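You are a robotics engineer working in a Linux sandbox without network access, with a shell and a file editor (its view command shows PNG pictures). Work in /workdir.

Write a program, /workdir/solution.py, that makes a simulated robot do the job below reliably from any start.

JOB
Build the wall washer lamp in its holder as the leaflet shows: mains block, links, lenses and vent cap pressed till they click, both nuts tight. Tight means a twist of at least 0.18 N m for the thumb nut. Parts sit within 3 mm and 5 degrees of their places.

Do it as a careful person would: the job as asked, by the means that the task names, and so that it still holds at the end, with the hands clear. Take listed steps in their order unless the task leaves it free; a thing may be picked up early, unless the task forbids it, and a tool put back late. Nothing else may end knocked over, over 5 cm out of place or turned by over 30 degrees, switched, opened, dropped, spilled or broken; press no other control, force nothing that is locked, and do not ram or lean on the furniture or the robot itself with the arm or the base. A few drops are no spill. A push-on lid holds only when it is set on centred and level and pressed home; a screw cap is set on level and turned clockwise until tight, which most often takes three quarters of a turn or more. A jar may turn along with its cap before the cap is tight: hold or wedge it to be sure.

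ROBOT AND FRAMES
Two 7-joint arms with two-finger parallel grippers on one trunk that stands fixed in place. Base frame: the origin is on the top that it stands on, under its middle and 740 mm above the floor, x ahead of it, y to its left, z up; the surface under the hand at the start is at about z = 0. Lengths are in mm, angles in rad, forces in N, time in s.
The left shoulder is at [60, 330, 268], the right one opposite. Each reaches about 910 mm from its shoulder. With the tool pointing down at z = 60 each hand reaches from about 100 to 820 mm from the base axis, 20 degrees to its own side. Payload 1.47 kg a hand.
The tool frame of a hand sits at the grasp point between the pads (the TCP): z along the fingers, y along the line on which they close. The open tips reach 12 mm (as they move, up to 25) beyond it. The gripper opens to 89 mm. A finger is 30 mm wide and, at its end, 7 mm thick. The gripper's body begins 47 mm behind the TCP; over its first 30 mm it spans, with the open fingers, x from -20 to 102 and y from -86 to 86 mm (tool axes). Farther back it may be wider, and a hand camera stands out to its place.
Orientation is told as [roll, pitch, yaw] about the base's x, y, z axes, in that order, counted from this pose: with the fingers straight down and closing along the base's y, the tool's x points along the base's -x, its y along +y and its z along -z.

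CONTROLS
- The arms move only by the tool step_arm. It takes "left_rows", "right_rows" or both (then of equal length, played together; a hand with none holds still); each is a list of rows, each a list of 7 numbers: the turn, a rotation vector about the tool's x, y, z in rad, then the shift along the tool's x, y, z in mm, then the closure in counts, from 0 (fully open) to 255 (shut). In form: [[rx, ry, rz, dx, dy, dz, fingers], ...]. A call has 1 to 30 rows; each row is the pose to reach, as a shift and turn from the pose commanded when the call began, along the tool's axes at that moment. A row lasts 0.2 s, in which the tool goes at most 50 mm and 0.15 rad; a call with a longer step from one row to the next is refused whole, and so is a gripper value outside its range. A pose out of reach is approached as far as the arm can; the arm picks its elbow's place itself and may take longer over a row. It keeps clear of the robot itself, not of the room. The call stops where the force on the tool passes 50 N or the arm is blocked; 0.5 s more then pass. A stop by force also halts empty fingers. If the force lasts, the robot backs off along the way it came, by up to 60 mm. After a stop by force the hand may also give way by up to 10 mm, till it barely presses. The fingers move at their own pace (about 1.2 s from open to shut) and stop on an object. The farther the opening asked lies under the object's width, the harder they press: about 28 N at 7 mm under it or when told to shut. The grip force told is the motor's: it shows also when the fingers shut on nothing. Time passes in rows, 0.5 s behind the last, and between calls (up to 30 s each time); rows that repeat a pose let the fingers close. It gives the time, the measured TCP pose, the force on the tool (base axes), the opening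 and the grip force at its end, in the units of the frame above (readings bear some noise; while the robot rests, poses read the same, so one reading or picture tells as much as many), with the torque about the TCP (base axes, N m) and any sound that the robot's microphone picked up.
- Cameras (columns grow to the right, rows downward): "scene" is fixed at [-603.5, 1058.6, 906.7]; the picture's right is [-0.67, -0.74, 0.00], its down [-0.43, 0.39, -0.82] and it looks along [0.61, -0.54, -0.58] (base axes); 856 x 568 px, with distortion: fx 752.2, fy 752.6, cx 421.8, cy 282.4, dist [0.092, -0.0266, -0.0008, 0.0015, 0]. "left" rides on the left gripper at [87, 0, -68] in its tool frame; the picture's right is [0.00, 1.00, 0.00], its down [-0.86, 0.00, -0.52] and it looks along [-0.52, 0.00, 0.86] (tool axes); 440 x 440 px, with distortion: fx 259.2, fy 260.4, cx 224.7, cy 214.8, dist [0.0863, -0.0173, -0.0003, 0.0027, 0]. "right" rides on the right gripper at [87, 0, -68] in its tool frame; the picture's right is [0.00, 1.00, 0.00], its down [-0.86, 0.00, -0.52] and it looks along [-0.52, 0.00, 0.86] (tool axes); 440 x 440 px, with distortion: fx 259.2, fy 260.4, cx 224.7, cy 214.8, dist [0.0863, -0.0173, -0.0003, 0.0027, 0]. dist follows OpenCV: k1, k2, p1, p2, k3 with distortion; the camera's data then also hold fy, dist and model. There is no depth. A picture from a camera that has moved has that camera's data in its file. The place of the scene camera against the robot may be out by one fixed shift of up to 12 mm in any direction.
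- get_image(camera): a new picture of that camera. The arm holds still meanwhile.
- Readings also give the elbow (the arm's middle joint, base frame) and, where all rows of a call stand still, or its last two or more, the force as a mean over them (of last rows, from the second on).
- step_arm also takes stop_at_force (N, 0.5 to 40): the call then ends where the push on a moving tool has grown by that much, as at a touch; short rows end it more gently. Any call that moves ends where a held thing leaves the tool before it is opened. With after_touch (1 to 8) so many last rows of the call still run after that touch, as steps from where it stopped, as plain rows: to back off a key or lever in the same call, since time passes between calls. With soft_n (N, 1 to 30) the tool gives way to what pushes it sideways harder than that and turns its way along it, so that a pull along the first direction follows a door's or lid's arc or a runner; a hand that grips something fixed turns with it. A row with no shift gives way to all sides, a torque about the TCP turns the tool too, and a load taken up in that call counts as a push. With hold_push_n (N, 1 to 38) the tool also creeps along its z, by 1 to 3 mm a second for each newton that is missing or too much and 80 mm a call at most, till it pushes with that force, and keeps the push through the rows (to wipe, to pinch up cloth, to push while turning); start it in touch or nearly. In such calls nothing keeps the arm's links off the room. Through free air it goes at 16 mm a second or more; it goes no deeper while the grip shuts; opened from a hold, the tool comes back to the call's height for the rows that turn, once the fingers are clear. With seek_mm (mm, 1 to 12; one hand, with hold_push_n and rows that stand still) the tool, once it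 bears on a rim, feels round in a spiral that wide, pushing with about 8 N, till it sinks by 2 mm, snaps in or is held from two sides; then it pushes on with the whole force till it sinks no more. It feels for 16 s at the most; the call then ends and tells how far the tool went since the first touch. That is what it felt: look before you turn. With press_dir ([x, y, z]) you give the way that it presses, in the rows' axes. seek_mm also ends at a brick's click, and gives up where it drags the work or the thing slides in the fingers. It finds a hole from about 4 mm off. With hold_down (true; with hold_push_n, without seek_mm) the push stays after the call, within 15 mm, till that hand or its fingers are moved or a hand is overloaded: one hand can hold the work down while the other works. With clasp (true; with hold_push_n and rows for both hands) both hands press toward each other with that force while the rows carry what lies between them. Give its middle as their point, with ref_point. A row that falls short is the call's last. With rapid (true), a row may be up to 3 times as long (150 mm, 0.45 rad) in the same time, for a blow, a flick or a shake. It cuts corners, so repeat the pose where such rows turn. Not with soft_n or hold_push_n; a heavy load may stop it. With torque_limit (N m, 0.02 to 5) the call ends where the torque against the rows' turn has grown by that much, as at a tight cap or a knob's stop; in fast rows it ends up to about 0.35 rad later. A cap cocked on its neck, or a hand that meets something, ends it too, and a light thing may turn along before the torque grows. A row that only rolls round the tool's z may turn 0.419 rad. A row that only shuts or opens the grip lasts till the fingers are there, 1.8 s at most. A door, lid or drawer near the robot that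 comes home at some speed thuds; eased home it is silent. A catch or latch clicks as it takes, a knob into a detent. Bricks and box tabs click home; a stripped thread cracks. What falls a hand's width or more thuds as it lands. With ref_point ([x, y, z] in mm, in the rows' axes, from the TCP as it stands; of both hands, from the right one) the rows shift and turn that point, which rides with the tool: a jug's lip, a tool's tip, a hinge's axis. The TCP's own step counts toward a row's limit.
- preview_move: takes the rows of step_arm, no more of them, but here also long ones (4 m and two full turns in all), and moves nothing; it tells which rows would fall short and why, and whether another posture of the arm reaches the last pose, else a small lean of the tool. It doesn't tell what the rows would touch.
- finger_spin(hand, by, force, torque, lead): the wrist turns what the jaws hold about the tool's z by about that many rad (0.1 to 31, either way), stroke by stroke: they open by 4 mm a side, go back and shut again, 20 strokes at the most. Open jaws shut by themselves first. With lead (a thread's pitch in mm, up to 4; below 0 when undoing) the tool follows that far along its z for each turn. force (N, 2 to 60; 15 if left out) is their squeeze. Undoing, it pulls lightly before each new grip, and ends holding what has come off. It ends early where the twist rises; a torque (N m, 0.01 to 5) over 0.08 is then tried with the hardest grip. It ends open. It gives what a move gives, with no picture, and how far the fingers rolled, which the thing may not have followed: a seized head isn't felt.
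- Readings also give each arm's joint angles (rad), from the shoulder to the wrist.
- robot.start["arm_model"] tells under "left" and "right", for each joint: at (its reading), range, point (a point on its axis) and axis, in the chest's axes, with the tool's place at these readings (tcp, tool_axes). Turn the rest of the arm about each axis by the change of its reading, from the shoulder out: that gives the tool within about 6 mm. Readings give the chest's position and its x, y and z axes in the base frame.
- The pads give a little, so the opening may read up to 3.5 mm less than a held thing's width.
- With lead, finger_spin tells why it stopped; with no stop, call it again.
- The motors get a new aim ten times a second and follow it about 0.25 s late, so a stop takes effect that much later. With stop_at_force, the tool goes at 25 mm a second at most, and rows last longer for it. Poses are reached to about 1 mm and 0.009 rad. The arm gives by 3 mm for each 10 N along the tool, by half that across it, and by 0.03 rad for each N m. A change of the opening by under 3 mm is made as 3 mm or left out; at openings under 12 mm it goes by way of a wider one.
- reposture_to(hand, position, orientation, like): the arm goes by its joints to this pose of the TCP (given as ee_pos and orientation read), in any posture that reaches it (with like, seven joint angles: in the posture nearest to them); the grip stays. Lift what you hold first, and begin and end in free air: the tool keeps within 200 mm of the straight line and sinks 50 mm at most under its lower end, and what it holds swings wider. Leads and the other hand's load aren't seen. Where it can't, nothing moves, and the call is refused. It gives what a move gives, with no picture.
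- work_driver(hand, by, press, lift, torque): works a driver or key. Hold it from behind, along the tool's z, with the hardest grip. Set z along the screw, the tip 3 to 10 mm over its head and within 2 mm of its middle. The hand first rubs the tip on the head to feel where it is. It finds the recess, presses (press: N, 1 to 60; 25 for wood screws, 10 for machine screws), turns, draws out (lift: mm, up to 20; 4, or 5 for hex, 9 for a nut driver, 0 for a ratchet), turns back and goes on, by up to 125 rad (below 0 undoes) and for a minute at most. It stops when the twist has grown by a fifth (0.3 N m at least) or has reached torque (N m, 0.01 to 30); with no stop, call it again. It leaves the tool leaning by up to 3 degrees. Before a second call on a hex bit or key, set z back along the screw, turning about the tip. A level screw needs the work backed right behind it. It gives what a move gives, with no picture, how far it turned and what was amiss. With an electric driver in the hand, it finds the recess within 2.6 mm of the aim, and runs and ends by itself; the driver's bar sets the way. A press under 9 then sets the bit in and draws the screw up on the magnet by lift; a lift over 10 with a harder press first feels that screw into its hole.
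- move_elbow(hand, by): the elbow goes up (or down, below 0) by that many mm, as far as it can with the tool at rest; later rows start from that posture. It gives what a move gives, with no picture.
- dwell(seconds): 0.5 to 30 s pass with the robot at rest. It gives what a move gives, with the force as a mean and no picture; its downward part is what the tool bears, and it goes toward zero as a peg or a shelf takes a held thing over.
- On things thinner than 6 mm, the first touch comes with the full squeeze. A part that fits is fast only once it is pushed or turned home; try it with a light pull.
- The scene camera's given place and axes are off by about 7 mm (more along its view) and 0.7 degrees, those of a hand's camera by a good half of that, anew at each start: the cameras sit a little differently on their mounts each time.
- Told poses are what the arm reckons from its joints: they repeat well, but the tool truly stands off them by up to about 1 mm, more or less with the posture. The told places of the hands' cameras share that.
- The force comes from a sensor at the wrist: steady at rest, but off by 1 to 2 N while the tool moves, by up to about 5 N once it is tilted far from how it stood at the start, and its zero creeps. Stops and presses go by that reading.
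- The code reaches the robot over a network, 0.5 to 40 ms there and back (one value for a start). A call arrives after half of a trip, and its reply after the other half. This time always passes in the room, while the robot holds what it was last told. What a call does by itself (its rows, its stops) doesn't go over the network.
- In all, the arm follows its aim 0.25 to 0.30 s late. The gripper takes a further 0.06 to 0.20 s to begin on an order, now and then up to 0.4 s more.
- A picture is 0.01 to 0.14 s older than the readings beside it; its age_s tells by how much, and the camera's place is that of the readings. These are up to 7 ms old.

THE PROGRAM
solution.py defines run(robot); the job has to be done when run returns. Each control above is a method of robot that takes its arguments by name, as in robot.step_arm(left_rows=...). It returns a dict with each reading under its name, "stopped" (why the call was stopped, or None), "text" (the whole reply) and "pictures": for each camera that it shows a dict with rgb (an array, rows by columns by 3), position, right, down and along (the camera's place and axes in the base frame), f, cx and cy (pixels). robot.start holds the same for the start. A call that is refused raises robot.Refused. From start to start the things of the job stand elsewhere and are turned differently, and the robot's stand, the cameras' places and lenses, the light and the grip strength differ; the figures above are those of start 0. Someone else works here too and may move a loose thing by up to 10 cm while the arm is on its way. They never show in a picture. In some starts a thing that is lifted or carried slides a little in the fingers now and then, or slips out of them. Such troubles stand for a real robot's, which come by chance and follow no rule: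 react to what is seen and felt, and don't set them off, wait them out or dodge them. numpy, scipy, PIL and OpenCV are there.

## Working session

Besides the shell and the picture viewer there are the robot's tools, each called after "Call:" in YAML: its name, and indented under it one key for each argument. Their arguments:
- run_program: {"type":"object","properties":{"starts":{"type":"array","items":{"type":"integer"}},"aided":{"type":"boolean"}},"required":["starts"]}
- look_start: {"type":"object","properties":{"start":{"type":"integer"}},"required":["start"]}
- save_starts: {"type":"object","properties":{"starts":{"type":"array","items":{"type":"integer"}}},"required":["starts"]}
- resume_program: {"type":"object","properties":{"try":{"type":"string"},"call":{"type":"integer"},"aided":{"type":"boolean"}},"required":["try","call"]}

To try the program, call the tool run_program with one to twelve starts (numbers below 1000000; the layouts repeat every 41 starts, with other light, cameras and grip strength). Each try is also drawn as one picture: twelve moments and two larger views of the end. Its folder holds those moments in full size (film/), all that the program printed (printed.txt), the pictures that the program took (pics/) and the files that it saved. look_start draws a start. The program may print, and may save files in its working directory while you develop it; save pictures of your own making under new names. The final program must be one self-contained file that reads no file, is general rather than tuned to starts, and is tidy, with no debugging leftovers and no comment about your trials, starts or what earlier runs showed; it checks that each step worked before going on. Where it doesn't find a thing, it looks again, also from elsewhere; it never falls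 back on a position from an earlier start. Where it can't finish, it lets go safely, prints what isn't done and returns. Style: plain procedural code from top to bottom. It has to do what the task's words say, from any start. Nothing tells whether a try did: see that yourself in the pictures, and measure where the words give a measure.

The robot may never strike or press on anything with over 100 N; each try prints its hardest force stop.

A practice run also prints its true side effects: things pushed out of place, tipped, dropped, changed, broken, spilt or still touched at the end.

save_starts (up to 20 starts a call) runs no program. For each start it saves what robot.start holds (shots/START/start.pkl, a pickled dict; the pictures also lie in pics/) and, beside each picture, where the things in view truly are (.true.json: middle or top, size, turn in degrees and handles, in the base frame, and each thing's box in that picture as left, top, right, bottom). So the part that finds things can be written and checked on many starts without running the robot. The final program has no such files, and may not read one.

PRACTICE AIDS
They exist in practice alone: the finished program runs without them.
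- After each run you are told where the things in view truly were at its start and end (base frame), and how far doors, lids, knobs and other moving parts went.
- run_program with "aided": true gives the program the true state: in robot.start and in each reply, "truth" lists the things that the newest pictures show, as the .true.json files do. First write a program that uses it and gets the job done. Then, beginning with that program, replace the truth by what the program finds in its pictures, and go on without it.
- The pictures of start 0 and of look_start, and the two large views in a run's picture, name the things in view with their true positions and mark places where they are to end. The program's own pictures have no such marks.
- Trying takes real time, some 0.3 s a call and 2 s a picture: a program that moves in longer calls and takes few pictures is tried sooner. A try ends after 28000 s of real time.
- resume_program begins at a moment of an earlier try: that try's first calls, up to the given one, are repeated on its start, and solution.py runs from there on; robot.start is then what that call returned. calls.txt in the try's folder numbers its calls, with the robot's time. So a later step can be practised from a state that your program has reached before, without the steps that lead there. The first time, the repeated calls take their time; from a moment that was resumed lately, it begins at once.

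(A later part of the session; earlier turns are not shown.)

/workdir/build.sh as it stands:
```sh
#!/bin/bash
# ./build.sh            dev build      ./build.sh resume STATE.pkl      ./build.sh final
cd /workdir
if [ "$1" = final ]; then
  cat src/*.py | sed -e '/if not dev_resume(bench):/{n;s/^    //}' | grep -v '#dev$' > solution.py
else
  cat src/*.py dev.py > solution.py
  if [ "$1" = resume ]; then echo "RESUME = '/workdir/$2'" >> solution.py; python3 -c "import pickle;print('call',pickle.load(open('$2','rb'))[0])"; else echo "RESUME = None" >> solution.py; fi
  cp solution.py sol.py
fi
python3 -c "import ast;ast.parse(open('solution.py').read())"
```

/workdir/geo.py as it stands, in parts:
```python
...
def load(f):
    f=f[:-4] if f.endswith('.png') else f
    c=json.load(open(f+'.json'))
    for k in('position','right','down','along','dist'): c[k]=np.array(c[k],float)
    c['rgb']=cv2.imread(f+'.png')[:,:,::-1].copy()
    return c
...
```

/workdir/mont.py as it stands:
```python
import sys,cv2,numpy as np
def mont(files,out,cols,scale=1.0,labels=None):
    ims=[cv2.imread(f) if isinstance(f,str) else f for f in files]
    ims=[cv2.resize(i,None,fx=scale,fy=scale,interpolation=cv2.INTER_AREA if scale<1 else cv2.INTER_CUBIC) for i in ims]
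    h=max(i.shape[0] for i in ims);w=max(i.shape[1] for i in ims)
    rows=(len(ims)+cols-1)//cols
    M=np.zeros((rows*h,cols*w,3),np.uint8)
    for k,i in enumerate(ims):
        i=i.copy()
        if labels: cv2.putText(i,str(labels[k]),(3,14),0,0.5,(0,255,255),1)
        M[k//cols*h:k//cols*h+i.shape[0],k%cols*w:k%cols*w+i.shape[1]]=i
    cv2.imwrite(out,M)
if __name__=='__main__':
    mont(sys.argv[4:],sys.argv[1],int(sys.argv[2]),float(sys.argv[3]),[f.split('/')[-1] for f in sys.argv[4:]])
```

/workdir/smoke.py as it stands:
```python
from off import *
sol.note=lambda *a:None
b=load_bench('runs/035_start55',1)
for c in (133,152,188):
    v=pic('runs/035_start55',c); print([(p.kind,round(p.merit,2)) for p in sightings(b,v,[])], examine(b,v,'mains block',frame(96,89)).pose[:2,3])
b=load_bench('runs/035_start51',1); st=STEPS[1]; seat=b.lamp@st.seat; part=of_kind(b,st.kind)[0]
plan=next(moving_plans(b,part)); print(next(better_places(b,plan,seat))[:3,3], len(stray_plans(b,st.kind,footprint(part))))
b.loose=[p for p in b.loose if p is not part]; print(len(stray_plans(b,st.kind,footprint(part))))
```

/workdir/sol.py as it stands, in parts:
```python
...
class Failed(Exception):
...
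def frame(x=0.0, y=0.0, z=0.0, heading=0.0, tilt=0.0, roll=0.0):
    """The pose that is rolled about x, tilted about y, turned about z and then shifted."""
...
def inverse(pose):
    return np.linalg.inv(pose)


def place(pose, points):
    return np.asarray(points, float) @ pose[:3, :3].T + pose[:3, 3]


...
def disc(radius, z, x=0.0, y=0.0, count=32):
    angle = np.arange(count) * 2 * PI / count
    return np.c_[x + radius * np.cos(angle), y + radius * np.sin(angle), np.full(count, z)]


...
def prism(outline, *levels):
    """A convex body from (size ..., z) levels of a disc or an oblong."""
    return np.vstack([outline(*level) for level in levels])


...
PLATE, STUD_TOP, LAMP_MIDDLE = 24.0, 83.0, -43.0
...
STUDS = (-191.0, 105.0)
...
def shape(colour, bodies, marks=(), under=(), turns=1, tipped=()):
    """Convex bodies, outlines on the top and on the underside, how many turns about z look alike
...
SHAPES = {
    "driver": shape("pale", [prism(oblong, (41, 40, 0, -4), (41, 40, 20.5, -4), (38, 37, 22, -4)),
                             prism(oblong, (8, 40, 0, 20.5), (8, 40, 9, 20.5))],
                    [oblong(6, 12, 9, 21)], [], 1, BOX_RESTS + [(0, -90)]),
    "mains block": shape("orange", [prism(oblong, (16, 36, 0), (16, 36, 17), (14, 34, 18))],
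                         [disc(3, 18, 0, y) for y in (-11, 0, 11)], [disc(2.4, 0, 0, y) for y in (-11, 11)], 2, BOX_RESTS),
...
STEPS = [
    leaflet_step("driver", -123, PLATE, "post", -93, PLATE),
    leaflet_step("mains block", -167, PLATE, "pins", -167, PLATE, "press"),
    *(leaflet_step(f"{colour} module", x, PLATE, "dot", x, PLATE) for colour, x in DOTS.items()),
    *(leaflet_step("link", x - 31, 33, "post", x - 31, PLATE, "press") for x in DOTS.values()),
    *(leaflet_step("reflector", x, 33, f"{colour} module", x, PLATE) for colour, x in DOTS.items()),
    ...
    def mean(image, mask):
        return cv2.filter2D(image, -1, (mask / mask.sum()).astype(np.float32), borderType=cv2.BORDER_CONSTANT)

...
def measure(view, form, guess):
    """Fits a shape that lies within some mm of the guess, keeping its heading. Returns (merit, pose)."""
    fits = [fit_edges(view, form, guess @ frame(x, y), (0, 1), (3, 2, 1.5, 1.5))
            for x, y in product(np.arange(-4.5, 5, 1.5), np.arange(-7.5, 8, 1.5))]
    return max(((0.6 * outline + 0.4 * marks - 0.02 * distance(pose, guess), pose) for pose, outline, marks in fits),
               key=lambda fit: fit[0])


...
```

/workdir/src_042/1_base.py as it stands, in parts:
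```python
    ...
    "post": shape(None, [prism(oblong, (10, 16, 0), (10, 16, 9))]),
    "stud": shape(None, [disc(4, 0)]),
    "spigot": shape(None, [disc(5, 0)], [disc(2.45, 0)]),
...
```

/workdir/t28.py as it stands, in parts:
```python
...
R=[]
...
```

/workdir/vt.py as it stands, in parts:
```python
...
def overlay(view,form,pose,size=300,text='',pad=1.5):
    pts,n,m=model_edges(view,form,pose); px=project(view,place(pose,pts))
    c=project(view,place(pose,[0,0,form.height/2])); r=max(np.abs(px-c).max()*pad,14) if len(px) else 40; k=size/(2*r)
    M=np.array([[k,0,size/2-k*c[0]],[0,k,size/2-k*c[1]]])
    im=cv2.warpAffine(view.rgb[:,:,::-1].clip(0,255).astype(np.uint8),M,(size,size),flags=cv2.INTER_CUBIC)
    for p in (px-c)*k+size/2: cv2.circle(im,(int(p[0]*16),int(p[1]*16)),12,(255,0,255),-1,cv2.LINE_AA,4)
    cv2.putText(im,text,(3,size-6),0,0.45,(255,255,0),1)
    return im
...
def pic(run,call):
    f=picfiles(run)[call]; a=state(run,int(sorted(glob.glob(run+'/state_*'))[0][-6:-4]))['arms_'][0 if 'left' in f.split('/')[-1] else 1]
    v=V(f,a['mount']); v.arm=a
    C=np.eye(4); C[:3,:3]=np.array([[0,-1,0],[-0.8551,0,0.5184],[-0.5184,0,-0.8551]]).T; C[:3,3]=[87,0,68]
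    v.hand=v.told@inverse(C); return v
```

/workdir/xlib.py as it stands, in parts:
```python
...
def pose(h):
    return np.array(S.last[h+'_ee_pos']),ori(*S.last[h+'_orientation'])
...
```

```bash
cd /workdir && cat src/8_build.py; cat t28.py; cat chk.sh
```

```text
# ---------------------------------------------------------------- building

TIGHTENING, PITCH = 0.27, 1.25


def gauge(arm, feature, at, heading):
    """Measures a feature of the lamp, given in the lamp's frame, from one place after another till it shows
    clearly. Returns its pose, or else where it should lie by the lamp's dots, to be found by touch."""
    form, guess = SHAPES[feature], arm.lamp @ at
    for _ in range(3):
        view = look_at(arm, place(guess, [0, 0, form.height]), heading)
        if view is None:
            break
        merit, pose = measure(view, form, guess)
        note("gauge", feature, merit, place(inverse(guess), pose[:3, 3]), truth_near(guess, "finned"))  #dev
        if merit > 0.5:
            return pose
        arm.dead_ends.append(hand_pose(arm))
    return guess


def find_seat(arm, step, heading):
    seat = gauge(arm, step.feature, step.feature_at, heading) @ inverse(step.feature_at) @ step.seat
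    if step.kind == "cover":
        first = place(seat, [STUDS[0] - LAMP_MIDDLE, 0, 0])
        second = gauge(arm, step.feature, frame(STUDS[1], 0, STUD_TOP), heading)[:3, 3]
        seat = frame(*(first + second)[:2] / 2, PLATE, np.arctan2(*(second - first)[1::-1]))
    return seat


def clicked(bench):
    return bench.heard.rfind("snap") > bench.heard.rfind("pop")


def come_near(arm, goal, rim):
    """Lowers the held part till it is just above the rim of its seat."""
    if lower(arm, height_over(arm, goal) - rim - 2, 4, 2):
        rise(arm, 2)


def touch_down(arm, goal, force):
    """Lowers the held part till it bears with this force. Returns the hand's height over the goal."""
    if not lower(arm, height_over(arm, goal) + 2 + force / 2, force):
        lower(arm, 9, force)
    return height_over(arm, goal)


def feel_into_seat(arm, goal, attempts):
    """Lowers the held part at places round the goal till it sinks into its seat. Returns whether it did."""
    kind = arm.held.kind
    how, jams = HANDLING[kind], 0
    come_near(arm, goal, how.rim)
    height = height_over(arm, goal) - 2
    for attempt in range(attempts):
        spread, angle = 0.45 * np.sqrt(attempt), 2.4 * attempt
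        settle(arm, shifted(goal, spread * np.cos(angle), spread * np.sin(angle), height + 1.5), 0.35, SHAPES[kind].radius)
        for force, deep in ((4, 2.6), (10, how.entered)):
            height = touch_down(arm, goal, force)
            note("poke", attempt, force, place(inverse(goal), hand_pose(arm)[:3, 3]), np.degrees(wrap(heading_of(hand_pose(arm)) - heading_of(goal))), arm.bench.heard)  #dev
            if height < deep or clicked(arm.bench):
                return True
            if height > how.rim - 0.8:
                break
        rise(arm, 2)
        jams += height < how.rim - 3
        if jams == 4:
            break
    rise(arm, how.rim + 4, 3)
    return False


def feel_slide(arm, goal):
    """Sets the held part on the rim beside its seat. Returns how far it has slid down in the fingers."""
    rim = HANDLING[arm.held.kind].rim
    settle(arm, at_least(goal @ frame(0, 4.5), hand_pose(arm)[2, 3]), 0.8)
    come_near(arm, goal, rim)
    slide = touch_down(arm, goal, 4) - rim
    note("slide", arm.held.kind, slide)  #dev
    rise(arm, 4)
    return slide


def set_in_seat(arm, goal):
    """Sets the held part in its seat, allowing for a slide in the fingers."""
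    held = arm.held
    if DEV.always_slide: feel_slide(arm, goal)  #dev
    if feel_into_seat(arm, goal, 1):
        return
    slide, attempts = feel_slide(arm, goal), 24
    if abs(slide) > 2:
        goal, held.in_hand, attempts = shifted(goal, z=slide), shifted(held.in_hand, z=-slide), 6
    if not feel_into_seat(arm, goal, attempts):
        rise(arm, 8)
        raise Failed(f"the {held.kind} does not go into its seat")


def press(arm, forces):
    """Presses down with each force in turn till there is a click."""
    for force in forces:
        if not clicked(arm.bench):
            lower(arm, 0.65 * force + 3, force, 1.0)
            note("press", force, hand_pose(arm)[:3, 3], arm.bench.heard)  #dev


def feel_top(arm, part):
    """Rests the fingertips on a part that has just been let go. Returns how far it stands above its seat."""
    opening, depth = HANDLING[part.kind].probe
    top = place(part.pose, [0, 0, SHAPES[part.kind].height - depth + tip_length(opening)])
    goal = frame(*top, heading_of(hand_pose(arm)))
    set_opening(arm, opening)
    if not lower(arm, height_over(arm, goal) - 7, 4, 2.5):
        lower(arm, height_over(arm, goal) + 6, 4)
    note("top", part.kind, place(inverse(goal), hand_pose(arm)[:3, 3]))  #dev
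    return height_over(arm, goal)


def screw_tight(arm, goal):
    """Spins the nut down its stud. Returns whether it then holds the tightening twist without turning."""
    bench, arm.held = arm.bench, None
    for _ in range(7):
        bench.reply = bench.robot.finger_spin(hand=arm.name, by=31, force=20, torque=TIGHTENING, lead=PITCH)
        note("spin", height_over(arm, goal), bench.reply["stopped"], bench.reply["text"].split("fingers rolled")[-1].split())  #dev
        stopped, arm.opening = bench.reply["stopped"], reading(arm, "grip_width")
        if height_over(arm, goal) < 1:
            rise(arm, 2 - height_over(arm, goal))
        if stopped:
            set_opening(arm, 0)
            pose = hand_pose(arm)
            stopped = play(arm, [pose @ frame(heading=-0.008 * k) for k in range(1, 23)], torque_limit=TIGHTENING)
            note("twist", stopped, turn_between(pose, hand_pose(arm)), reading(arm, "grip_width"), reading(arm, "finger_force"))  #dev
            if stopped and "torque" in stopped:
                return True
    return False


def take_back(arm, held, grasp, fastening):
    """Grips a part that does not seem to sit right and lifts it off, unless it is a push fit
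    that withstands a light pull. Returns whether the part came off."""
    bench = arm.bench
    set_opening(arm, held.width + 12)
    settle(arm, at_least(grasp, hand_pose(arm)[2, 3]), 0.6)
    lower(arm, height_over(arm, grasp), 5, 2.5)
    for _ in range(4 * (fastening == "screw")):
        bench.reply = bench.robot.finger_spin(hand=arm.name, by=-31, force=20, torque=3 * TIGHTENING, lead=-PITCH)
        note("undo", height_over(arm, grasp), bench.reply["stopped"], bench.reply["text"].split("fingers rolled")[-1].split(), reading(arm, "grip_width"))  #dev
        if bench.reply["stopped"]:
            break
    set_opening(arm, held.width - 9)
    arm.held = held
    if lower(arm, -6, 4, 0.5) and fastening == "press":
        let_go(arm, held, 40)
        return False
    rise(arm, HANDLING[held.kind].rim + 10, 3)
    return True


def build_in(plan, step):
    """Picks the part, sets it in its seat, makes it fast and checks by click, twist and height that it is home."""
    arm, bench, form = plan.arm, plan.arm.bench, SHAPES[step.kind]
    if abs(reading(arm, "joint angles")[2]) > 0.9:
        straighten(arm, polar(arm, arm.lamp)[0])
    part = Record(kind=step.kind, pose=find_seat(arm, step, heading_of(arm.lamp @ plan.grip)))
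    pick(plan)
    held, goal = arm.held, part.pose @ inverse(arm.held.in_hand)
    hover = shifted(goal, z=72 if step.kind == "cover" else max(32, HANDLING[step.kind].rim + 12))
    travel(arm, hover, goal)
    settle(arm, hover, 0.8, form.radius)
    if DEV.truth: take_view(arm)  #dev
    note("hover", 0, [0, 0, 0], 0, truth_off(hand_pose(arm) @ arm.held.in_hand, step.kind))  #dev
    bench.heard = ""
    set_in_seat(arm, goal)
    if step.fastening == "press":
        press(arm, (12, 20))
    tight = step.fastening != "screw" or screw_tight(arm, goal)
    grasp = hand_pose(arm)
    let_go(arm, held, form.height + 12)
    home = clicked(bench)
    if not home:
        high = feel_top(arm, part)
        if step.fastening == "press" and high < 3.5:
            press(arm, (24, 32, 40, 40))
        home = clicked(bench) if step.fastening == "press" else tight and abs(high) < 2.6
        rise(arm, 18)
    if not home and take_back(arm, held, grasp, step.fastening):
        bench.fallen.add(step.kind)
        raise Failed(f"the {step.kind} did not go home")
    bench.built.append(part)
    if DEV.truth: take_view(arm)  #dev
    note("check", step.kind, home, truth_off(part.pose, step.kind))  #dev


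def parts_for(bench, step):
    """The loose parts that can serve for a step. After a mishap the place of it is looked at again,
    and where parts are missing they are searched for."""
    kind, around = step.kind, bench.lamp @ step.seat
    if bench.lost is not None:
        for heights in [(0, 0), (5, -2, 0, 10, -2, 0)] if kind in SMALL_PARTS else [(), (-16, 0, -16)]:
            if kind in bench.fallen:
                clear_lamp(bench, kind, heights)
            search(bench, kind, still_needed(bench, kind), bench.lost, 4)
            if surely_seen(bench, kind) == still_needed(bench, kind):
                break
        around, bench.lost = bench.lost, None
    for _ in range(2):
        if not of_kind(bench, kind):
            bench.fallen.add(kind)
            search(bench, kind, 1, around)
    return of_kind(bench, kind)


def do_step(bench, step):
    """Builds in the step's part, after moving it or turning it over if need be, and starts anew after
    a mishap. Returns the arm that did it."""
    seat, trouble = bench.lamp @ step.seat, f"the {step.kind} does not come to lie within reach"
    for _ in range(24):
        try:
            for arm in bench.arms:
                if arm.held:
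                    put_aside(arm)
            parts = parts_for(bench, step)
            if not parts:
                trouble = f"no {step.kind} is to be seen"
                break
            plan = next((plan for part in parts for plan in useful_plans(bench, part, seat)), None)
            if plan is None:
                move_to_better_place(bench, parts[0], seat)
            elif not is_upright(plan.part):
                turn_over(bench, plan)
            else:
                note("== plan", step.kind, plan.arm.name, plan.pose[:2, 3], round(plan.ease))  #dev
                build_in(plan, step)
                return plan.arm
        except (Failed, bench.robot.Refused) as mishap:
            trouble = str(mishap)
            note("TROUBLE", trouble)  #dev
    raise Failed(trouble)


def withdraw(bench):
    """Puts down what is still held and takes the hands well clear of the bench."""
    for arm in sorted(bench.arms, key=lambda arm: arm.parked):
        try:
            if arm.held:
                put_aside(arm)
            park(arm)
        except (Failed, bench.robot.Refused) as mishap:
            print(f"The {arm.name} hand could not withdraw: {mishap}.")


def run(robot):
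    bench = Record(robot=robot, reply=robot.start, heard="", lamp=None, loose=[], built=[], lost=None, searches=0,
                   fallen=set(), overview=None)
    bench.arms = [make_arm(bench, "left", 1), make_arm(bench, "right", -1)]
    bench.tall = robot_blocks(bench.arms)
    try:
        if not dev_resume(bench):  #dev
            survey(bench)
        for step in STEPS:
            if step is not STEPS[len(bench.built)]: continue  #dev
            dev_checkpoint(bench)  #dev
            remember_lamp(do_step(bench, step))
        print("The lamp is built.")
    except (Failed, robot.Refused) as trouble:
        print(f"Stopped: {trouble}. Not built in: {', '.join(step.kind for step in STEPS[len(bench.built):])}.")
        note("TROUBLE FINAL", trouble)  #dev
    withdraw(bench)
from off import *
sol.note=lambda *a:None
R=[]
for run in sorted(glob.glob('runs/03[6789]_*')):
    k=0;P=[]
    for l in open(run+'/log.txt'):
        w=l.split()
        if len(w)<3: continue
        if w[2]=='==': P=[]
        if w[2]=='gauge': c=int(w[0]); off=np.array(l.split('[')[1].split(']')[0].split(),float)
        if w[2]=='gripped': pass
        if w[2]=='poke': P.append((w[4],np.array(l.split('[')[1].split(']')[0].split(),float)))
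        if w[2]=='check':
            if w[3]=='nut':
                v=pic(run,c); R.append((run,c,v,v.arm['lamp']@STEPS[k].feature_at,off,P[-1][1],len([p for p in P if p[0]=='4'])))
            k+=1
pickle.dump(R,open('nuts.pkl','wb'))
ims=[overlay(r[2],SHAPES['stud'],r[3]@frame(*r[4]),200,'%d %s'%(r[6],r[5][:2].round(1)),2.2) for r in sorted(R,key=lambda r:-r[6])[:6]+R[:6]]
cv2.imwrite('v/a.png',np.vstack([np.hstack(ims[:6]),np.hstack(ims[6:])])); print(len(R),np.mean([r[5] for r in R],0),np.std([r[5] for r in R],0))
for d in runs/$1_*; do echo -n "${d#runs/*start}: ok$(grep -c ' check .* True' $d/log.txt) f$(grep -c ' check .* False' $d/log.txt) tw$(grep -c ' twist stopped' $d/log.txt) dr$(grep -c DROP $d/log.txt) pop$(grep -c -E 'pop|crack' $d/log.txt) | "; done; echo
grep -E "TROUBLE|DROP|!!|stray|pinch|drag|undo" runs/$1_*/log.txt | grep -v -E "twist|torque|left the (tool|fingers)" | sed -E 's/runs\/[0-9]*_start//; s/\/log.txt//; s/stopped in row.*left the tool.*//' | cut -c1-150
```

```bash
cd /workdir && cat off.py && ./build.sh >/dev/null && python3 - <<'E'
import re
s=open('t28.py').read()
s=s.replace("""                v=pic(run,c); R.append((run,c,v,v.arm['lamp']@STEPS[k].feature_at,off,P[-1][1],len([p for p in P if p[0]=='4'])))""","""                try:
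                    v=pic(run,c); R.append((run,c,v,v.arm['lamp']@STEPS[k].feature_at,off,P[-1][1],len([p for p in P if p[0]=='4'])))
                except Exception as e: print(run,c,repr(e))""")
open('t28.py','w').write(s)
E
python3 t28.py 2>&1 | tail -20; ./build.sh final
```

```text
from vt import *
def load_bench(run,k=0):
    s=dict(state(run,k)); b=Record(**{k:v for k,v in s.items() if k!='arms_'}); b.arms=[Record(bench=b,**{'dead_ends':[],**a}) for a in s['arms_']]; b.reply={}
    for a in b.arms: set_hand(a,parking_pose(a))
    return b
def set_hand(a,pose):
    r=a.bench.reply; r[a.name+'_ee_pos']=pose[:3,3]; r[a.name+'_orientation']=angles_of(pose@frame(heading=PI))[::-1]; r[a.name+'_grip_width']=88.8
runs/038_start126 761 KeyError(761)
runs/038_start126 869 KeyError(869)
82 [-0.66  0.04  7.98] [0.55 0.43 0.45]
```

View /workdir/v/a.png

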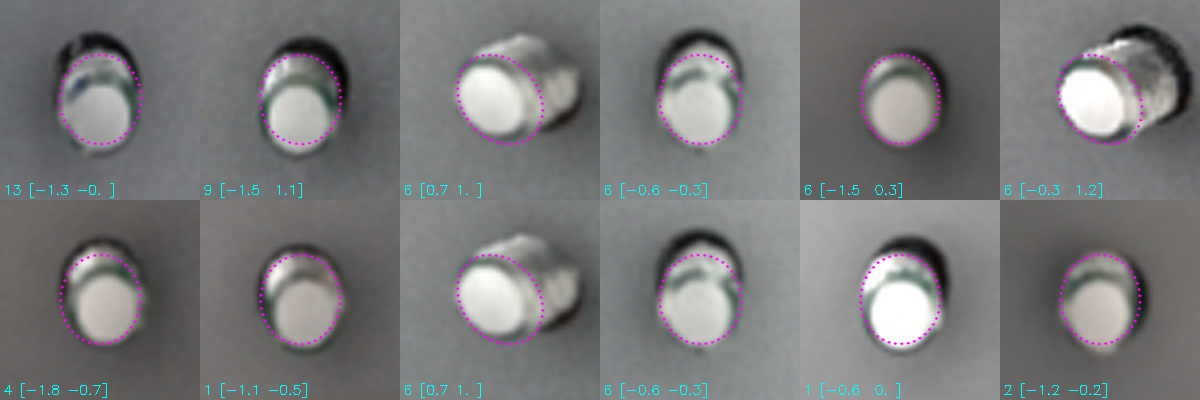

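```bash
cd /workdir && cat vt.py | head -40; cat > t29.py <<'E'
from off import *
sol.note=lambda *a:None
R=pickle.load(open('nuts.pkl','rb'))
forms={'old':SHAPES['stud'],
 'top3':shape(None,[disc(3,0)]),
 'ch3_1':shape(None,[prism(disc,(4,-1),(3,0))],[disc(3,0)]),
 'ch28_15':shape(None,[prism(disc,(4,-1.5),(2.8,0))],[disc(2.8,0)]),
 'ch3_2':shape(None,[prism(disc,(4,-2),(3,0))],[disc(3,0)]),
 'cyl':shape(None,[prism(disc,(4,-6),(4,-1.5),(2.9,0))],[disc(2.9,0)]),
}
for name,f in forms.items():
    E=[];M=[]
    for run,c,v,guess,off,poke,n in R:
        # hand heading of the view against the lamp
        cam=place(inverse(guess),v.pose[:3,3]); d=(inverse(guess)@v.pose)[:3,1]
        s=-np.sign(d[0])
        if abs(d[0])<0.6: continue
        true=off[:2]+s*poke[:2]
        m,p=measure(v,f,guess); got=place(inverse(guess),p[:3,3])[:2]
        E.append(s*(true-got)); M.append(m)
    E=np.array(E); print(name,len(E),E.mean(0).round(2),E.std(0).round(2),np.hypot(*E.T).max().round(2),np.mean(M).round(2),np.min(M).round(2))
E
./build.sh; python3 t29.py; ./build.sh final
```

```text
from sol import *
import sol,geo,glob,json,time
from mont import mont
np.set_printoptions(precision=2,suppress=True,linewidth=160)
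def V(f,mount=np.zeros(6)): return make_view(geo.load(f),mount)
def overlay(view,form,pose,size=300,text='',pad=1.5):
    pts,n,m=model_edges(view,form,pose); px=project(view,place(pose,pts))
    c=project(view,place(pose,[0,0,form.height/2])); r=max(np.abs(px-c).max()*pad,14) if len(px) else 40; k=size/(2*r)
    M=np.array([[k,0,size/2-k*c[0]],[0,k,size/2-k*c[1]]])
    im=cv2.warpAffine(view.rgb[:,:,::-1].clip(0,255).astype(np.uint8),M,(size,size),flags=cv2.INTER_CUBIC)
    for p in (px-c)*k+size/2: cv2.circle(im,(int(p[0]*16),int(p[1]*16)),12,(255,0,255),-1,cv2.LINE_AA,4)
    cv2.putText(im,text,(3,size-6),0,0.45,(255,255,0),1)
    return im
import pickle,re
def state(run,k=0):
    c,s=pickle.load(open('%s/state_%02d.pkl'%(run,k),'rb')); return s
def picfiles(run):
    cs=[int(l.split()[0]) for l in open(run+'/calls.txt') if 'get_image' in l]
    fs=sorted((f for f in glob.glob(run+'/pics/*.png') if not f.split('/')[-1].startswith('000_')),key=lambda f:int(f.split('/')[-1].split('_')[0]))
    return dict(zip(cs[::-1],fs[::-1]))
def pic(run,call):
    f=picfiles(run)[call]; a=state(run,int(sorted(glob.glob(run+'/state_*'))[0][-6:-4]))['arms_'][0 if 'left' in f.split('/')[-1] else 1]
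    v=V(f,a['mount']); v.arm=a
    C=np.eye(4); C[:3,:3]=np.array([[0,-1,0],[-0.8551,0,0.5184],[-0.5184,0,-0.8551]]).T; C[:3,3]=[87,0,68]
    v.hand=v.told@inverse(C); return v
old 82 [-0.68  0.  ] [0.55 0.47] 2.3 0.83 0.69
top3 82 [ 0.55 -0.02] [0.54 0.48] 2.3 0.95 0.76
ch3_1 82 [ 0.46 -0.02] [0.66 0.48] 2.34 0.8 0.51
ch28_15 82 [0.45 0.02] [0.73 0.49] 2.52 0.78 0.57
ch3_2 82 [ 0.39 -0.03] [0.68 0.49] 1.98 0.78 0.59
cyl 82 [ 0.17 -0.06] [0.75 0.49] 2.34 0.76 0.57
```

```bash
cd /workdir && cat > t30.py <<'E'
import glob,sys,numpy as np,collections
R=collections.defaultdict(list)
for run in sorted(glob.glob(sys.argv[1])):
    P=[]
    for l in open(run+'/log.txt'):
        w=l.split()
        if len(w)<3: continue
        if w[2]=='==': P=[]
        if w[2]=='poke': P.append((w[4],np.array(l.split('[')[1].split(']')[0].split(),float)))
        if w[2]=='check' and P: R[w[3]].append([*P[-1][1][:2],len([p for p in P if p[0]=='4'])])
for k,v in R.items():
    v=np.array(v); print(k,len(v),v[:,:2].mean(0).round(2),v[:,:2].std(0).round(2),'first',(v[:,2]==1).mean().round(2),'max',v[:,2].max())
E
python3 t30.py 'runs/03[6789]_*'; ls runs | tail -5; ls runs/038_start124 | head -40
```

```text
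driver 44 [ 0.14 -0.03] [0.33 0.31] first 0.82 max 2.0
mains 44 [0.07 0.11] [0.41 0.41] first 0.86 max 23.0
red 44 [0.09 0.06] [0.31 0.34] first 1.0 max 1.0
green 44 [0.02 0.02] [0.34 0.28] first 0.98 max 2.0
blue 44 [ 0.11 -0.01] [0.36 0.32] first 0.95 max 5.0
link 132 [0.2  0.04] [0.48 0.33] first 0.92 max 5.0
reflector 132 [0.12 0.02] [0.3  0.34] first 1.0 max 1.0
lens 132 [0.25 0.02] [0.36 0.37] first 0.98 max 2.0
cover 42 [-0.09  0.04] [0.41 0.37] first 0.81 max 6.0
nut 84 [-0.66  0.04] [0.55 0.43] first 0.48 max 13.0
vent 42 [0.09 0.01] [0.4  0.35] first 0.95 max 2.0
039_start174
040_start152
041_start152
042_start152
043_start152
calls.txt
change_102.png
film
film.png
log.txt
pics
printed.txt
solution.py
state_00.pkl
state_01.pkl
state_02.pkl
state_03.pkl
state_04.pkl
state_05.pkl
state_06.pkl
state_07.pkl
state_08.pkl
state_09.pkl
state_10.pkl
state_11.pkl
state_12.pkl
state_13.pkl
state_14.pkl
state_15.pkl
state_16.pkl
state_17.pkl
```

```bash
cd /workdir && cat > t31.py <<'E'
from off import *
sol.note=lambda *a:None
top=shape(None,[disc(3,0)])
D=[];ims=[]
for run in sorted(glob.glob('runs/03[789]_*')):
    k=0;G=[];P=[]
    for l in open(run+'/log.txt'):
        w=l.split()
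        if len(w)<3: continue
        if w[2]=='==': G=[];P=[]
        if w[2]=='gauge': G.append((int(w[0]),np.array(l.split('[')[1].split(']')[0].split(),float)))
        if w[2]=='poke': P.append(l)
        if w[2]=='check':
            if w[3]=='mains' and len(P)>6: print(run,len(P),P[-1])
            if w[3]=='cover' and len(G)==2:
                for (c,off),x in zip(G,STUDS):
                    try: v=pic(run,c)
                    except KeyError: continue
                    guess=v.arm['lamp']@frame(x,0,STUD_TOP); d=(inverse(guess)@v.pose)[:3,1]; s=-np.sign(d[0])
                    m,p=measure(v,top,guess); got=place(inverse(guess),p[:3,3])
                    D.append([*(s*(got-off)[:2]),m]); 
                    if len(ims)<12: ims.append(overlay(v,top,p,200,'%.2f'%m,2.8))
D=np.array(D); print(len(D),D.mean(0),D.std(0),D.min(0),D.max(0))
cv2.imwrite('v/a.png',np.vstack([np.hstack(ims[:6]),np.hstack(ims[6:])]))
E
./build.sh; python3 t31.py; ./build.sh final
```

```text
runs/038_start133 10 218 320 poke 7 4 [-0.71  0.19  1.5 ] -0.39 

58 [-0.22  0.02  0.94] [0.24 0.28 0.07] [-0.91 -1.19  0.68] [0.5  0.74 1.  ]
```

View /workdir/v/a.png

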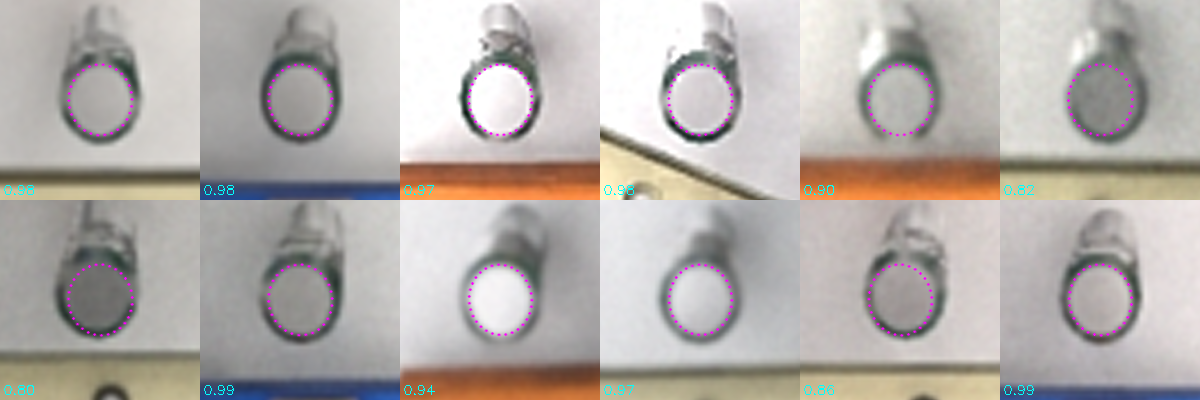

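```bash
cd /workdir && cp -r src src_044 && sed -i 's/"stud": shape(None, \[disc(4, 0)\])/"stud": shape(None, [disc(3, 0)])/' src/1_base.py && grep -n '"stud":' src/1_base.py && ./build.sh && python3 smoke.py 2>&1 | tail -5
```

```text
139:    "stud": shape(None, [disc(3, 0)]),
[('mains block', np.float64(0.99)), ('lens', np.float64(0.57))] [96.58 88.1 ]
[('mains block', np.float64(0.99)), ('lens', np.float64(0.63))] [96.53 88.42]
[('mains block', np.float64(0.99)), ('lens', np.float64(0.59))] [96.72 88.02]
[410.   490.    27.04] 0
38
```

Call:
run_program:
  starts: [205,210,215,220,225,230,235,240]

```text
start 205: the program ran to its end; ended at 1700 s after 925 calls; force stops 0; side effects: none; picture: runs/044_start205/film.png
truly, at the start (base frame, mm): led module middle [334.0, 586.0, 7.0], turned -68.0 degrees; reflector middle [184.0, -90.0, 10.0], turned -18.0 degrees; led module middle [493.0, 589.0, 7.0], turned 137.0 degrees; reflector middle [173.0, -2.0, 10.0], turned 174.0 degrees; reflector middle [467.0, -93.0, 10.0], turned 117.0 degrees; lamp cover middle [426.0, 157.0, 26.0], turned -98.0 degrees; mains block middle [421.0, 647.0, 9.0], turned -56.0 degrees; bridge link middle [486.0, 437.0, 7.0], turned 60.0 degrees; collimator lens middle [364.0, -65.0, 8.0], turned -46.0 degrees; collimator lens middle [579.0, -212.0, 8.0], turned -3.0 degrees; bridge link middle [463.0, 722.0, 7.0], turned -81.0 degrees; collimator lens middle [84.0, -215.0, 8.0], turned -158.0 degrees; thumb nut middle [189.0, 125.0, 9.0], turned 15.0 degrees; thumb nut middle [280.0, -227.0, 9.0], turned 61.0 degrees; vent cap middle [102.0, -74.0, 8.0], turned -146.0 degrees; leaflet middle [629.0, 135.0, 133.0], turned -89.0 degrees
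truly, at the end (base frame, mm): lamp cover middle [286.0, 205.0, 49.0], turned -90.0 degrees; collimator lens middle [286.0, 219.0, 57.0], turned 0.0 degrees; collimator lens middle [286.0, 94.0, 57.0], turned 20.0 degrees; collimator lens middle [286.0, 156.0, 57.0], turned 179.0 degrees; thumb nut middle [285.0, 52.0, 75.0], turned 15.0 degrees; thumb nut middle [284.0, 348.0, 75.0], turned -163.0 degrees; vent cap middle [286.0, 291.0, 74.0], turned -169.0 degrees
The lamp is built.

start 210: the program ran to its end; ended at 1757 s after 971 calls; force stops 0; side effects: none; picture: runs/044_start210/film.png
truly, at the start (base frame, mm): led driver middle [122.0, 521.0, 11.0], turned -62.0 degrees; led module middle [590.0, 611.0, 7.0], turned 110.0 degrees; reflector middle [426.0, -209.0, 10.0], turned -29.0 degrees; led module middle [454.0, 643.0, 7.0], turned 65.0 degrees; reflector middle [160.0, 221.0, 10.0], turned -174.0 degrees; led module middle [423.0, 553.0, 7.0], turned -11.0 degrees; reflector middle [186.0, 95.0, 10.0], turned -71.0 degrees; lamp cover middle [420.0, 322.0, 26.0], turned -78.0 degrees; mains block middle [192.0, 747.0, 9.0], turned 153.0 degrees; bridge link middle [97.0, 459.0, 7.0], turned -100.0 degrees; collimator lens middle [433.0, -77.0, 8.0], turned 118.0 degrees; bridge link middle [425.0, 797.0, 7.0], turned -23.0 degrees; collimator lens middle [550.0, -114.0, 8.0], turned -151.0 degrees; bridge link middle [333.0, 667.0, 7.0], turned 0.0 degrees; collimator lens middle [330.0, -14.0, 8.0], turned 136.0 degrees; thumb nut middle [290.0, -73.0, 9.0], turned 80.0 degrees
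truly, at the end (base frame, mm): lamp cover middle [285.0, 305.0, 49.0], turned -90.0 degrees; collimator lens middle [285.0, 195.0, 57.0], turned 164.0 degrees; collimator lens middle [285.0, 259.0, 57.0], turned -173.0 degrees; collimator lens middle [285.0, 319.0, 57.0], turned 91.0 degrees; thumb nut middle [284.0, 153.0, 75.0], turned 35.0 degrees; thumb nut middle [284.0, 449.0, 75.0], turned 1.0 degrees; vent cap middle [285.0, 391.0, 74.0], turned -55.0 degrees
The lamp is built.

start 215: the program ran to its end; ended at 1841 s after 1024 calls; force stops 0; side effects: none; picture: runs/044_start215/film.png
truly, at the start (base frame, mm): led module middle [322.0, 696.0, 7.0], turned -52.0 degrees; reflector middle [467.0, -81.0, 10.0], turned -155.0 degrees; led module middle [201.0, 523.0, 7.0], turned -100.0 degrees; reflector middle [259.0, -31.0, 10.0], turned 68.0 degrees; led module middle [370.0, 574.0, 7.0], turned 136.0 degrees; reflector middle [118.0, 207.0, 10.0], turned 89.0 degrees; lamp cover middle [384.0, 232.0, 26.0], turned 85.0 degrees; mains block middle [445.0, 500.0, 9.0], turned -145.0 degrees; collimator lens middle [75.0, -223.0, 8.0], turned -135.0 degrees; bridge link middle [307.0, 357.0, 7.0], turned 2.0 degrees; collimator lens middle [71.0, -95.0, 8.0], turned 132.0 degrees; bridge link middle [322.0, 470.0, 7.0], turned 136.0 degrees; collimator lens middle [2.0, 101.0, 8.0], turned 48.0 degrees; thumb nut middle [340.0, -24.0, 9.0], turned 105.0 degrees; thumb nut middle [203.0, -121.0, 9.0], turned -39.0 degrees; vent cap middle [338.0, -208.0, 8.0], turned 170.0 degrees
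truly, at the end (base frame, mm): lamp cover middle [235.0, 254.0, 49.0], turned -90.0 degrees; collimator lens middle [235.0, 145.0, 57.0], turned 135.0 degrees; collimator lens middle [235.0, 270.0, 57.0], turned 135.0 degrees; collimator lens middle [236.0, 207.0, 57.0], turned -154.0 degrees; thumb nut middle [235.0, 103.0, 75.0], turned 46.0 degrees; thumb nut middle [235.0, 399.0, 75.0], turned 87.0 degrees; vent cap middle [235.0, 340.0, 74.0], turned 143.0 degrees
The lamp is built.

start 220: the program ran to its end; ended at 1853 s after 1024 calls; force stops 0; side effects: none; picture: runs/044_start220/film.png
truly, at the start (base frame, mm): led driver middle [219.0, 258.0, 11.0], turned -100.0 degrees; led module middle [104.0, 43.0, 7.0], turned -154.0 degrees; reflector middle [301.0, -497.0, 10.0], turned 37.0 degrees; led module middle [385.0, 267.0, 7.0], turned -98.0 degrees; reflector middle [72.0, -194.0, 10.0], turned -64.0 degrees; led module middle [39.0, 235.0, 7.0], turned 85.0 degrees; reflector middle [196.0, -293.0, 10.0], turned -149.0 degrees; lamp cover middle [383.0, -85.0, 26.0], turned -95.0 degrees; mains block middle [387.0, 331.0, 9.0], turned -150.0 degrees; bridge link middle [307.0, 449.0, 7.0], turned -22.0 degrees; collimator lens middle [397.0, -487.0, 8.0], turned 1.0 degrees; bridge link middle [279.0, 195.0, 7.0], turned 63.0 degrees; collimator lens middle [275.0, -344.0, 8.0], turned 106.0 degrees; bridge link middle [177.0, 329.0, 7.0], turned 69.0 degrees; collimator lens middle [375.0, -326.0, 8.0], turned -61.0 degrees; thumb nut middle [9.0, -200.0, 9.0], turned -176.0 degrees
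truly, at the end (base frame, mm): lamp cover middle [234.0, -45.0, 49.0], turned -90.0 degrees; collimator lens middle [234.0, -30.0, 57.0], turned 116.0 degrees; collimator lens middle [234.0, -93.0, 57.0], turned 83.0 degrees; collimator lens middle [234.0, -154.0, 57.0], turned 29.0 degrees; thumb nut middle [235.0, 98.0, 75.0], turned 94.0 degrees; thumb nut middle [234.0, -198.0, 75.0], turned -18.0 degrees; vent cap middle [234.0, 41.0, 74.0], turned 45.0 degrees
The lamp is built.

start 225: the program ran to its end; ended at 1530 s after 804 calls; force stops 0; side effects: none; picture: runs/044_start225/film.png
truly, at the start (base frame, mm): led driver middle [161.0, -92.0, 11.0], turned 28.0 degrees; led module middle [352.0, 73.0, 7.0], turned 109.0 degrees; reflector middle [164.0, -495.0, 10.0], turned -145.0 degrees; led module middle [256.0, 209.0, 7.0], turned 4.0 degrees; reflector middle [473.0, -417.0, 10.0], turned 155.0 degrees; led module middle [488.0, 190.0, 7.0], turned 50.0 degrees; reflector middle [257.0, -649.0, 10.0], turned -125.0 degrees; lamp cover middle [423.0, -190.0, 26.0], turned -85.0 degrees; mains block middle [151.0, -30.0, 9.0], turned 94.0 degrees; bridge link middle [257.0, 41.0, 7.0], turned -1.0 degrees; bridge link middle [422.0, 22.0, 7.0], turned -177.0 degrees; collimator lens middle [430.0, -508.0, 8.0], turned -41.0 degrees; bridge link middle [279.0, 143.0, 7.0], turned -24.0 degrees; collimator lens middle [266.0, -574.0, 8.0], turned -145.0 degrees; thumb nut middle [408.0, -613.0, 9.0], turned -38.0 degrees; thumb nut middle [140.0, -576.0, 9.0], turned -79.0 degrees
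truly, at the end (base frame, mm): lamp cover middle [285.0, -195.0, 49.0], turned -90.0 degrees; collimator lens middle [286.0, -304.0, 57.0], turned -151.0 degrees; collimator lens middle [286.0, -180.0, 57.0], turned 71.0 degrees; collimator lens middle [286.0, -242.0, 57.0], turned -10.0 degrees; thumb nut middle [285.0, -52.0, 75.0], turned 75.0 degrees; thumb nut middle [285.0, -348.0, 75.0], turned -127.0 degrees; vent cap middle [286.0, -109.0, 74.0], turned -134.0 degrees
The lamp is built.

start 230: the program ran to its end; ended at 1790 s after 974 calls; force stops 0; side effects: none; picture: runs/044_start230/film.png
truly, at the start (base frame, mm): led module middle [605.0, 129.0, 7.0], turned 32.0 degrees; reflector middle [456.0, -511.0, 10.0], turned -25.0 degrees; led module middle [330.0, 68.0, 7.0], turned -107.0 degrees; reflector middle [353.0, -585.0, 10.0], turned 156.0 degrees; led module middle [221.0, 291.0, 7.0], turned 86.0 degrees; reflector middle [126.0, -476.0, 10.0], turned -22.0 degrees; lamp cover middle [442.0, -252.0, 26.0], turned -88.0 degrees; mains block middle [246.0, 54.0, 9.0], turned -135.0 degrees; bridge link middle [327.0, 224.0, 7.0], turned 80.0 degrees; collimator lens middle [387.0, -505.0, 8.0], turned -123.0 degrees; bridge link middle [450.0, 196.0, 7.0], turned 89.0 degrees; bridge link middle [211.0, 155.0, 7.0], turned -174.0 degrees; collimator lens middle [514.0, -611.0, 8.0], turned 1.0 degrees; thumb nut middle [190.0, -394.0, 9.0], turned 144.0 degrees; thumb nut middle [185.0, -457.0, 9.0], turned -64.0 degrees; vent cap middle [208.0, -638.0, 8.0], turned 17.0 degrees
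truly, at the end (base frame, mm): led driver middle [285.0, -119.0, 35.0], turned -90.0 degrees; led module middle [285.0, -180.0, 31.0], turned -90.0 degrees; led module middle [285.0, -242.0, 31.0], turned -90.0 degrees; reflector middle [285.0, -241.0, 43.0], turned -69.0 degrees; led module middle [285.0, -304.0, 31.0], turned 90.0 degrees; reflector middle [285.0, -304.0, 43.0], turned -179.0 degrees; lamp cover middle [284.0, -194.0, 49.0], turned -90.0 degrees; mains block middle [285.0, -75.0, 33.0], turned -90.0 degrees; bridge link middle [285.0, -273.0, 40.0], turned 91.0 degrees; collimator lens middle [285.0, -241.0, 57.0], turned -10.0 degrees; bridge link middle [285.0, -149.0, 40.0], turned 89.0 degrees; collimator lens middle [285.0, -304.0, 57.0], turned -22.0 degrees; bridge link middle [285.0, -211.0, 40.0], turned 90.0 degrees; collimator lens middle [285.0, -179.0, 57.0], turned 91.0 degrees; thumb nut middle [285.0, -347.0, 75.0], turned 53.0 degrees; thumb nut middle [285.0, -51.0, 75.0], turned 50.0 degrees
The lamp is built.

start 235: the program ran to its end; ended at 1774 s after 1024 calls; force stops 0; side effects: none; picture: runs/044_start235/film.png
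truly, at the start (base frame, mm): led driver middle [227.0, 412.0, 11.0], turned -43.0 degrees; led module middle [146.0, -34.0, 7.0], turned -106.0 degrees; reflector middle [323.0, -328.0, 10.0], turned 48.0 degrees; led module middle [528.0, 282.0, 7.0], turned 59.0 degrees; reflector middle [504.0, -472.0, 10.0], turned 177.0 degrees; led module middle [149.0, 51.0, 7.0], turned 155.0 degrees; reflector middle [315.0, -503.0, 10.0], turned 60.0 degrees; lamp cover middle [425.0, 21.0, 26.0], turned -78.0 degrees; mains block middle [276.0, 240.0, 9.0], turned -14.0 degrees; bridge link middle [443.0, 247.0, 7.0], turned 178.0 degrees; collimator lens middle [556.0, -321.0, 8.0], turned -118.0 degrees; bridge link middle [282.0, 561.0, 7.0], turned -27.0 degrees; collimator lens middle [383.0, -403.0, 8.0], turned 42.0 degrees; bridge link middle [410.0, 428.0, 7.0], turned 122.0 degrees; collimator lens middle [219.0, -411.0, 8.0], turned -116.0 degrees; thumb nut middle [416.0, -250.0, 9.0], turned -108.0 degrees
truly, at the end (base frame, mm): lamp cover middle [284.0, 6.0, 49.0], turned -90.0 degrees; collimator lens middle [286.0, 21.0, 57.0], turned -29.0 degrees; collimator lens middle [286.0, -41.0, 57.0], turned 153.0 degrees; collimator lens middle [286.0, -103.0, 57.0], turned -7.0 degrees; thumb nut middle [286.0, 149.0, 75.0], turned -63.0 degrees; thumb nut middle [285.0, -147.0, 75.0], turned -125.0 degrees; vent cap middle [285.0, 92.0, 74.0], turned -20.0 degrees
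The lamp is built.

start 240: the program ran to its end; ended at 997 s after 646 calls; force stops 0; side effects: none; picture: runs/044_start240/film.png
truly, at the start (base frame, mm): led driver middle [402.0, 430.0, 11.0], turned 127.0 degrees; led module middle [262.0, 308.0, 7.0], turned -146.0 degrees; reflector middle [420.0, -227.0, 10.0], turned 19.0 degrees; led module middle [424.0, 542.0, 7.0], turned 3.0 degrees; reflector middle [113.0, 56.0, 10.0], turned -92.0 degrees; led module middle [180.0, 368.0, 7.0], turned 28.0 degrees; reflector middle [375.0, -127.0, 10.0], turned -1.0 degrees; lamp cover middle [385.0, 76.0, 26.0], turned 85.0 degrees; mains block middle [420.0, 347.0, 9.0], turned -125.0 degrees; bridge link middle [107.0, 226.0, 7.0], turned -111.0 degrees; collimator lens middle [119.0, -133.0, 8.0], turned 160.0 degrees; bridge link middle [272.0, 482.0, 7.0], turned 99.0 degrees; collimator lens middle [14.0, -157.0, 8.0], turned 126.0 degrees; collimator lens middle [382.0, -351.0, 8.0], turned -14.0 degrees; thumb nut middle [193.0, -364.0, 9.0], turned -172.0 degrees; thumb nut middle [95.0, 4.0, 9.0], turned 72.0 degrees
truly, at the end (base frame, mm): led driver middle [235.0, 132.0, 35.0], turned -91.0 degrees; led module middle [235.0, 70.0, 31.0], turned -90.0 degrees; reflector middle [420.0, -227.0, 10.0], turned 19.0 degrees; led module middle [234.0, 8.0, 31.0], turned -91.0 degrees; reflector middle [113.0, 56.0, 10.0], turned -92.0 degrees; led module middle [234.0, -55.0, 31.0], turned -91.0 degrees; reflector middle [375.0, -127.0, 10.0], turned -1.0 degrees; lamp cover middle [385.0, 76.0, 26.0], turned 85.0 degrees; mains block middle [235.0, 175.0, 33.0], turned 90.0 degrees; bridge link middle [235.0,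 39.0, 40.0], turned 90.0 degrees; collimator lens middle [119.0, -133.0, 8.0], turned 160.0 degrees; bridge link middle [235.0, 101.0, 40.0], turned -91.0 degrees; collimator lens middle [14.0, -157.0, 8.0], turned 126.0 degrees; bridge link middle [59.0, 404.0, 7.0], turned -83.0 degrees; collimator lens middle [382.0, -351.0, 8.0], turned -14.0 degrees; thumb nut middle [193.0, -364.0, 9.0], turned -172.0 degrees
Stopped: the link lies otherwise than it seemed. Not built in: link, reflector, reflector, reflector, lens, lens, lens, cover, nut, nut, vent cap.
```

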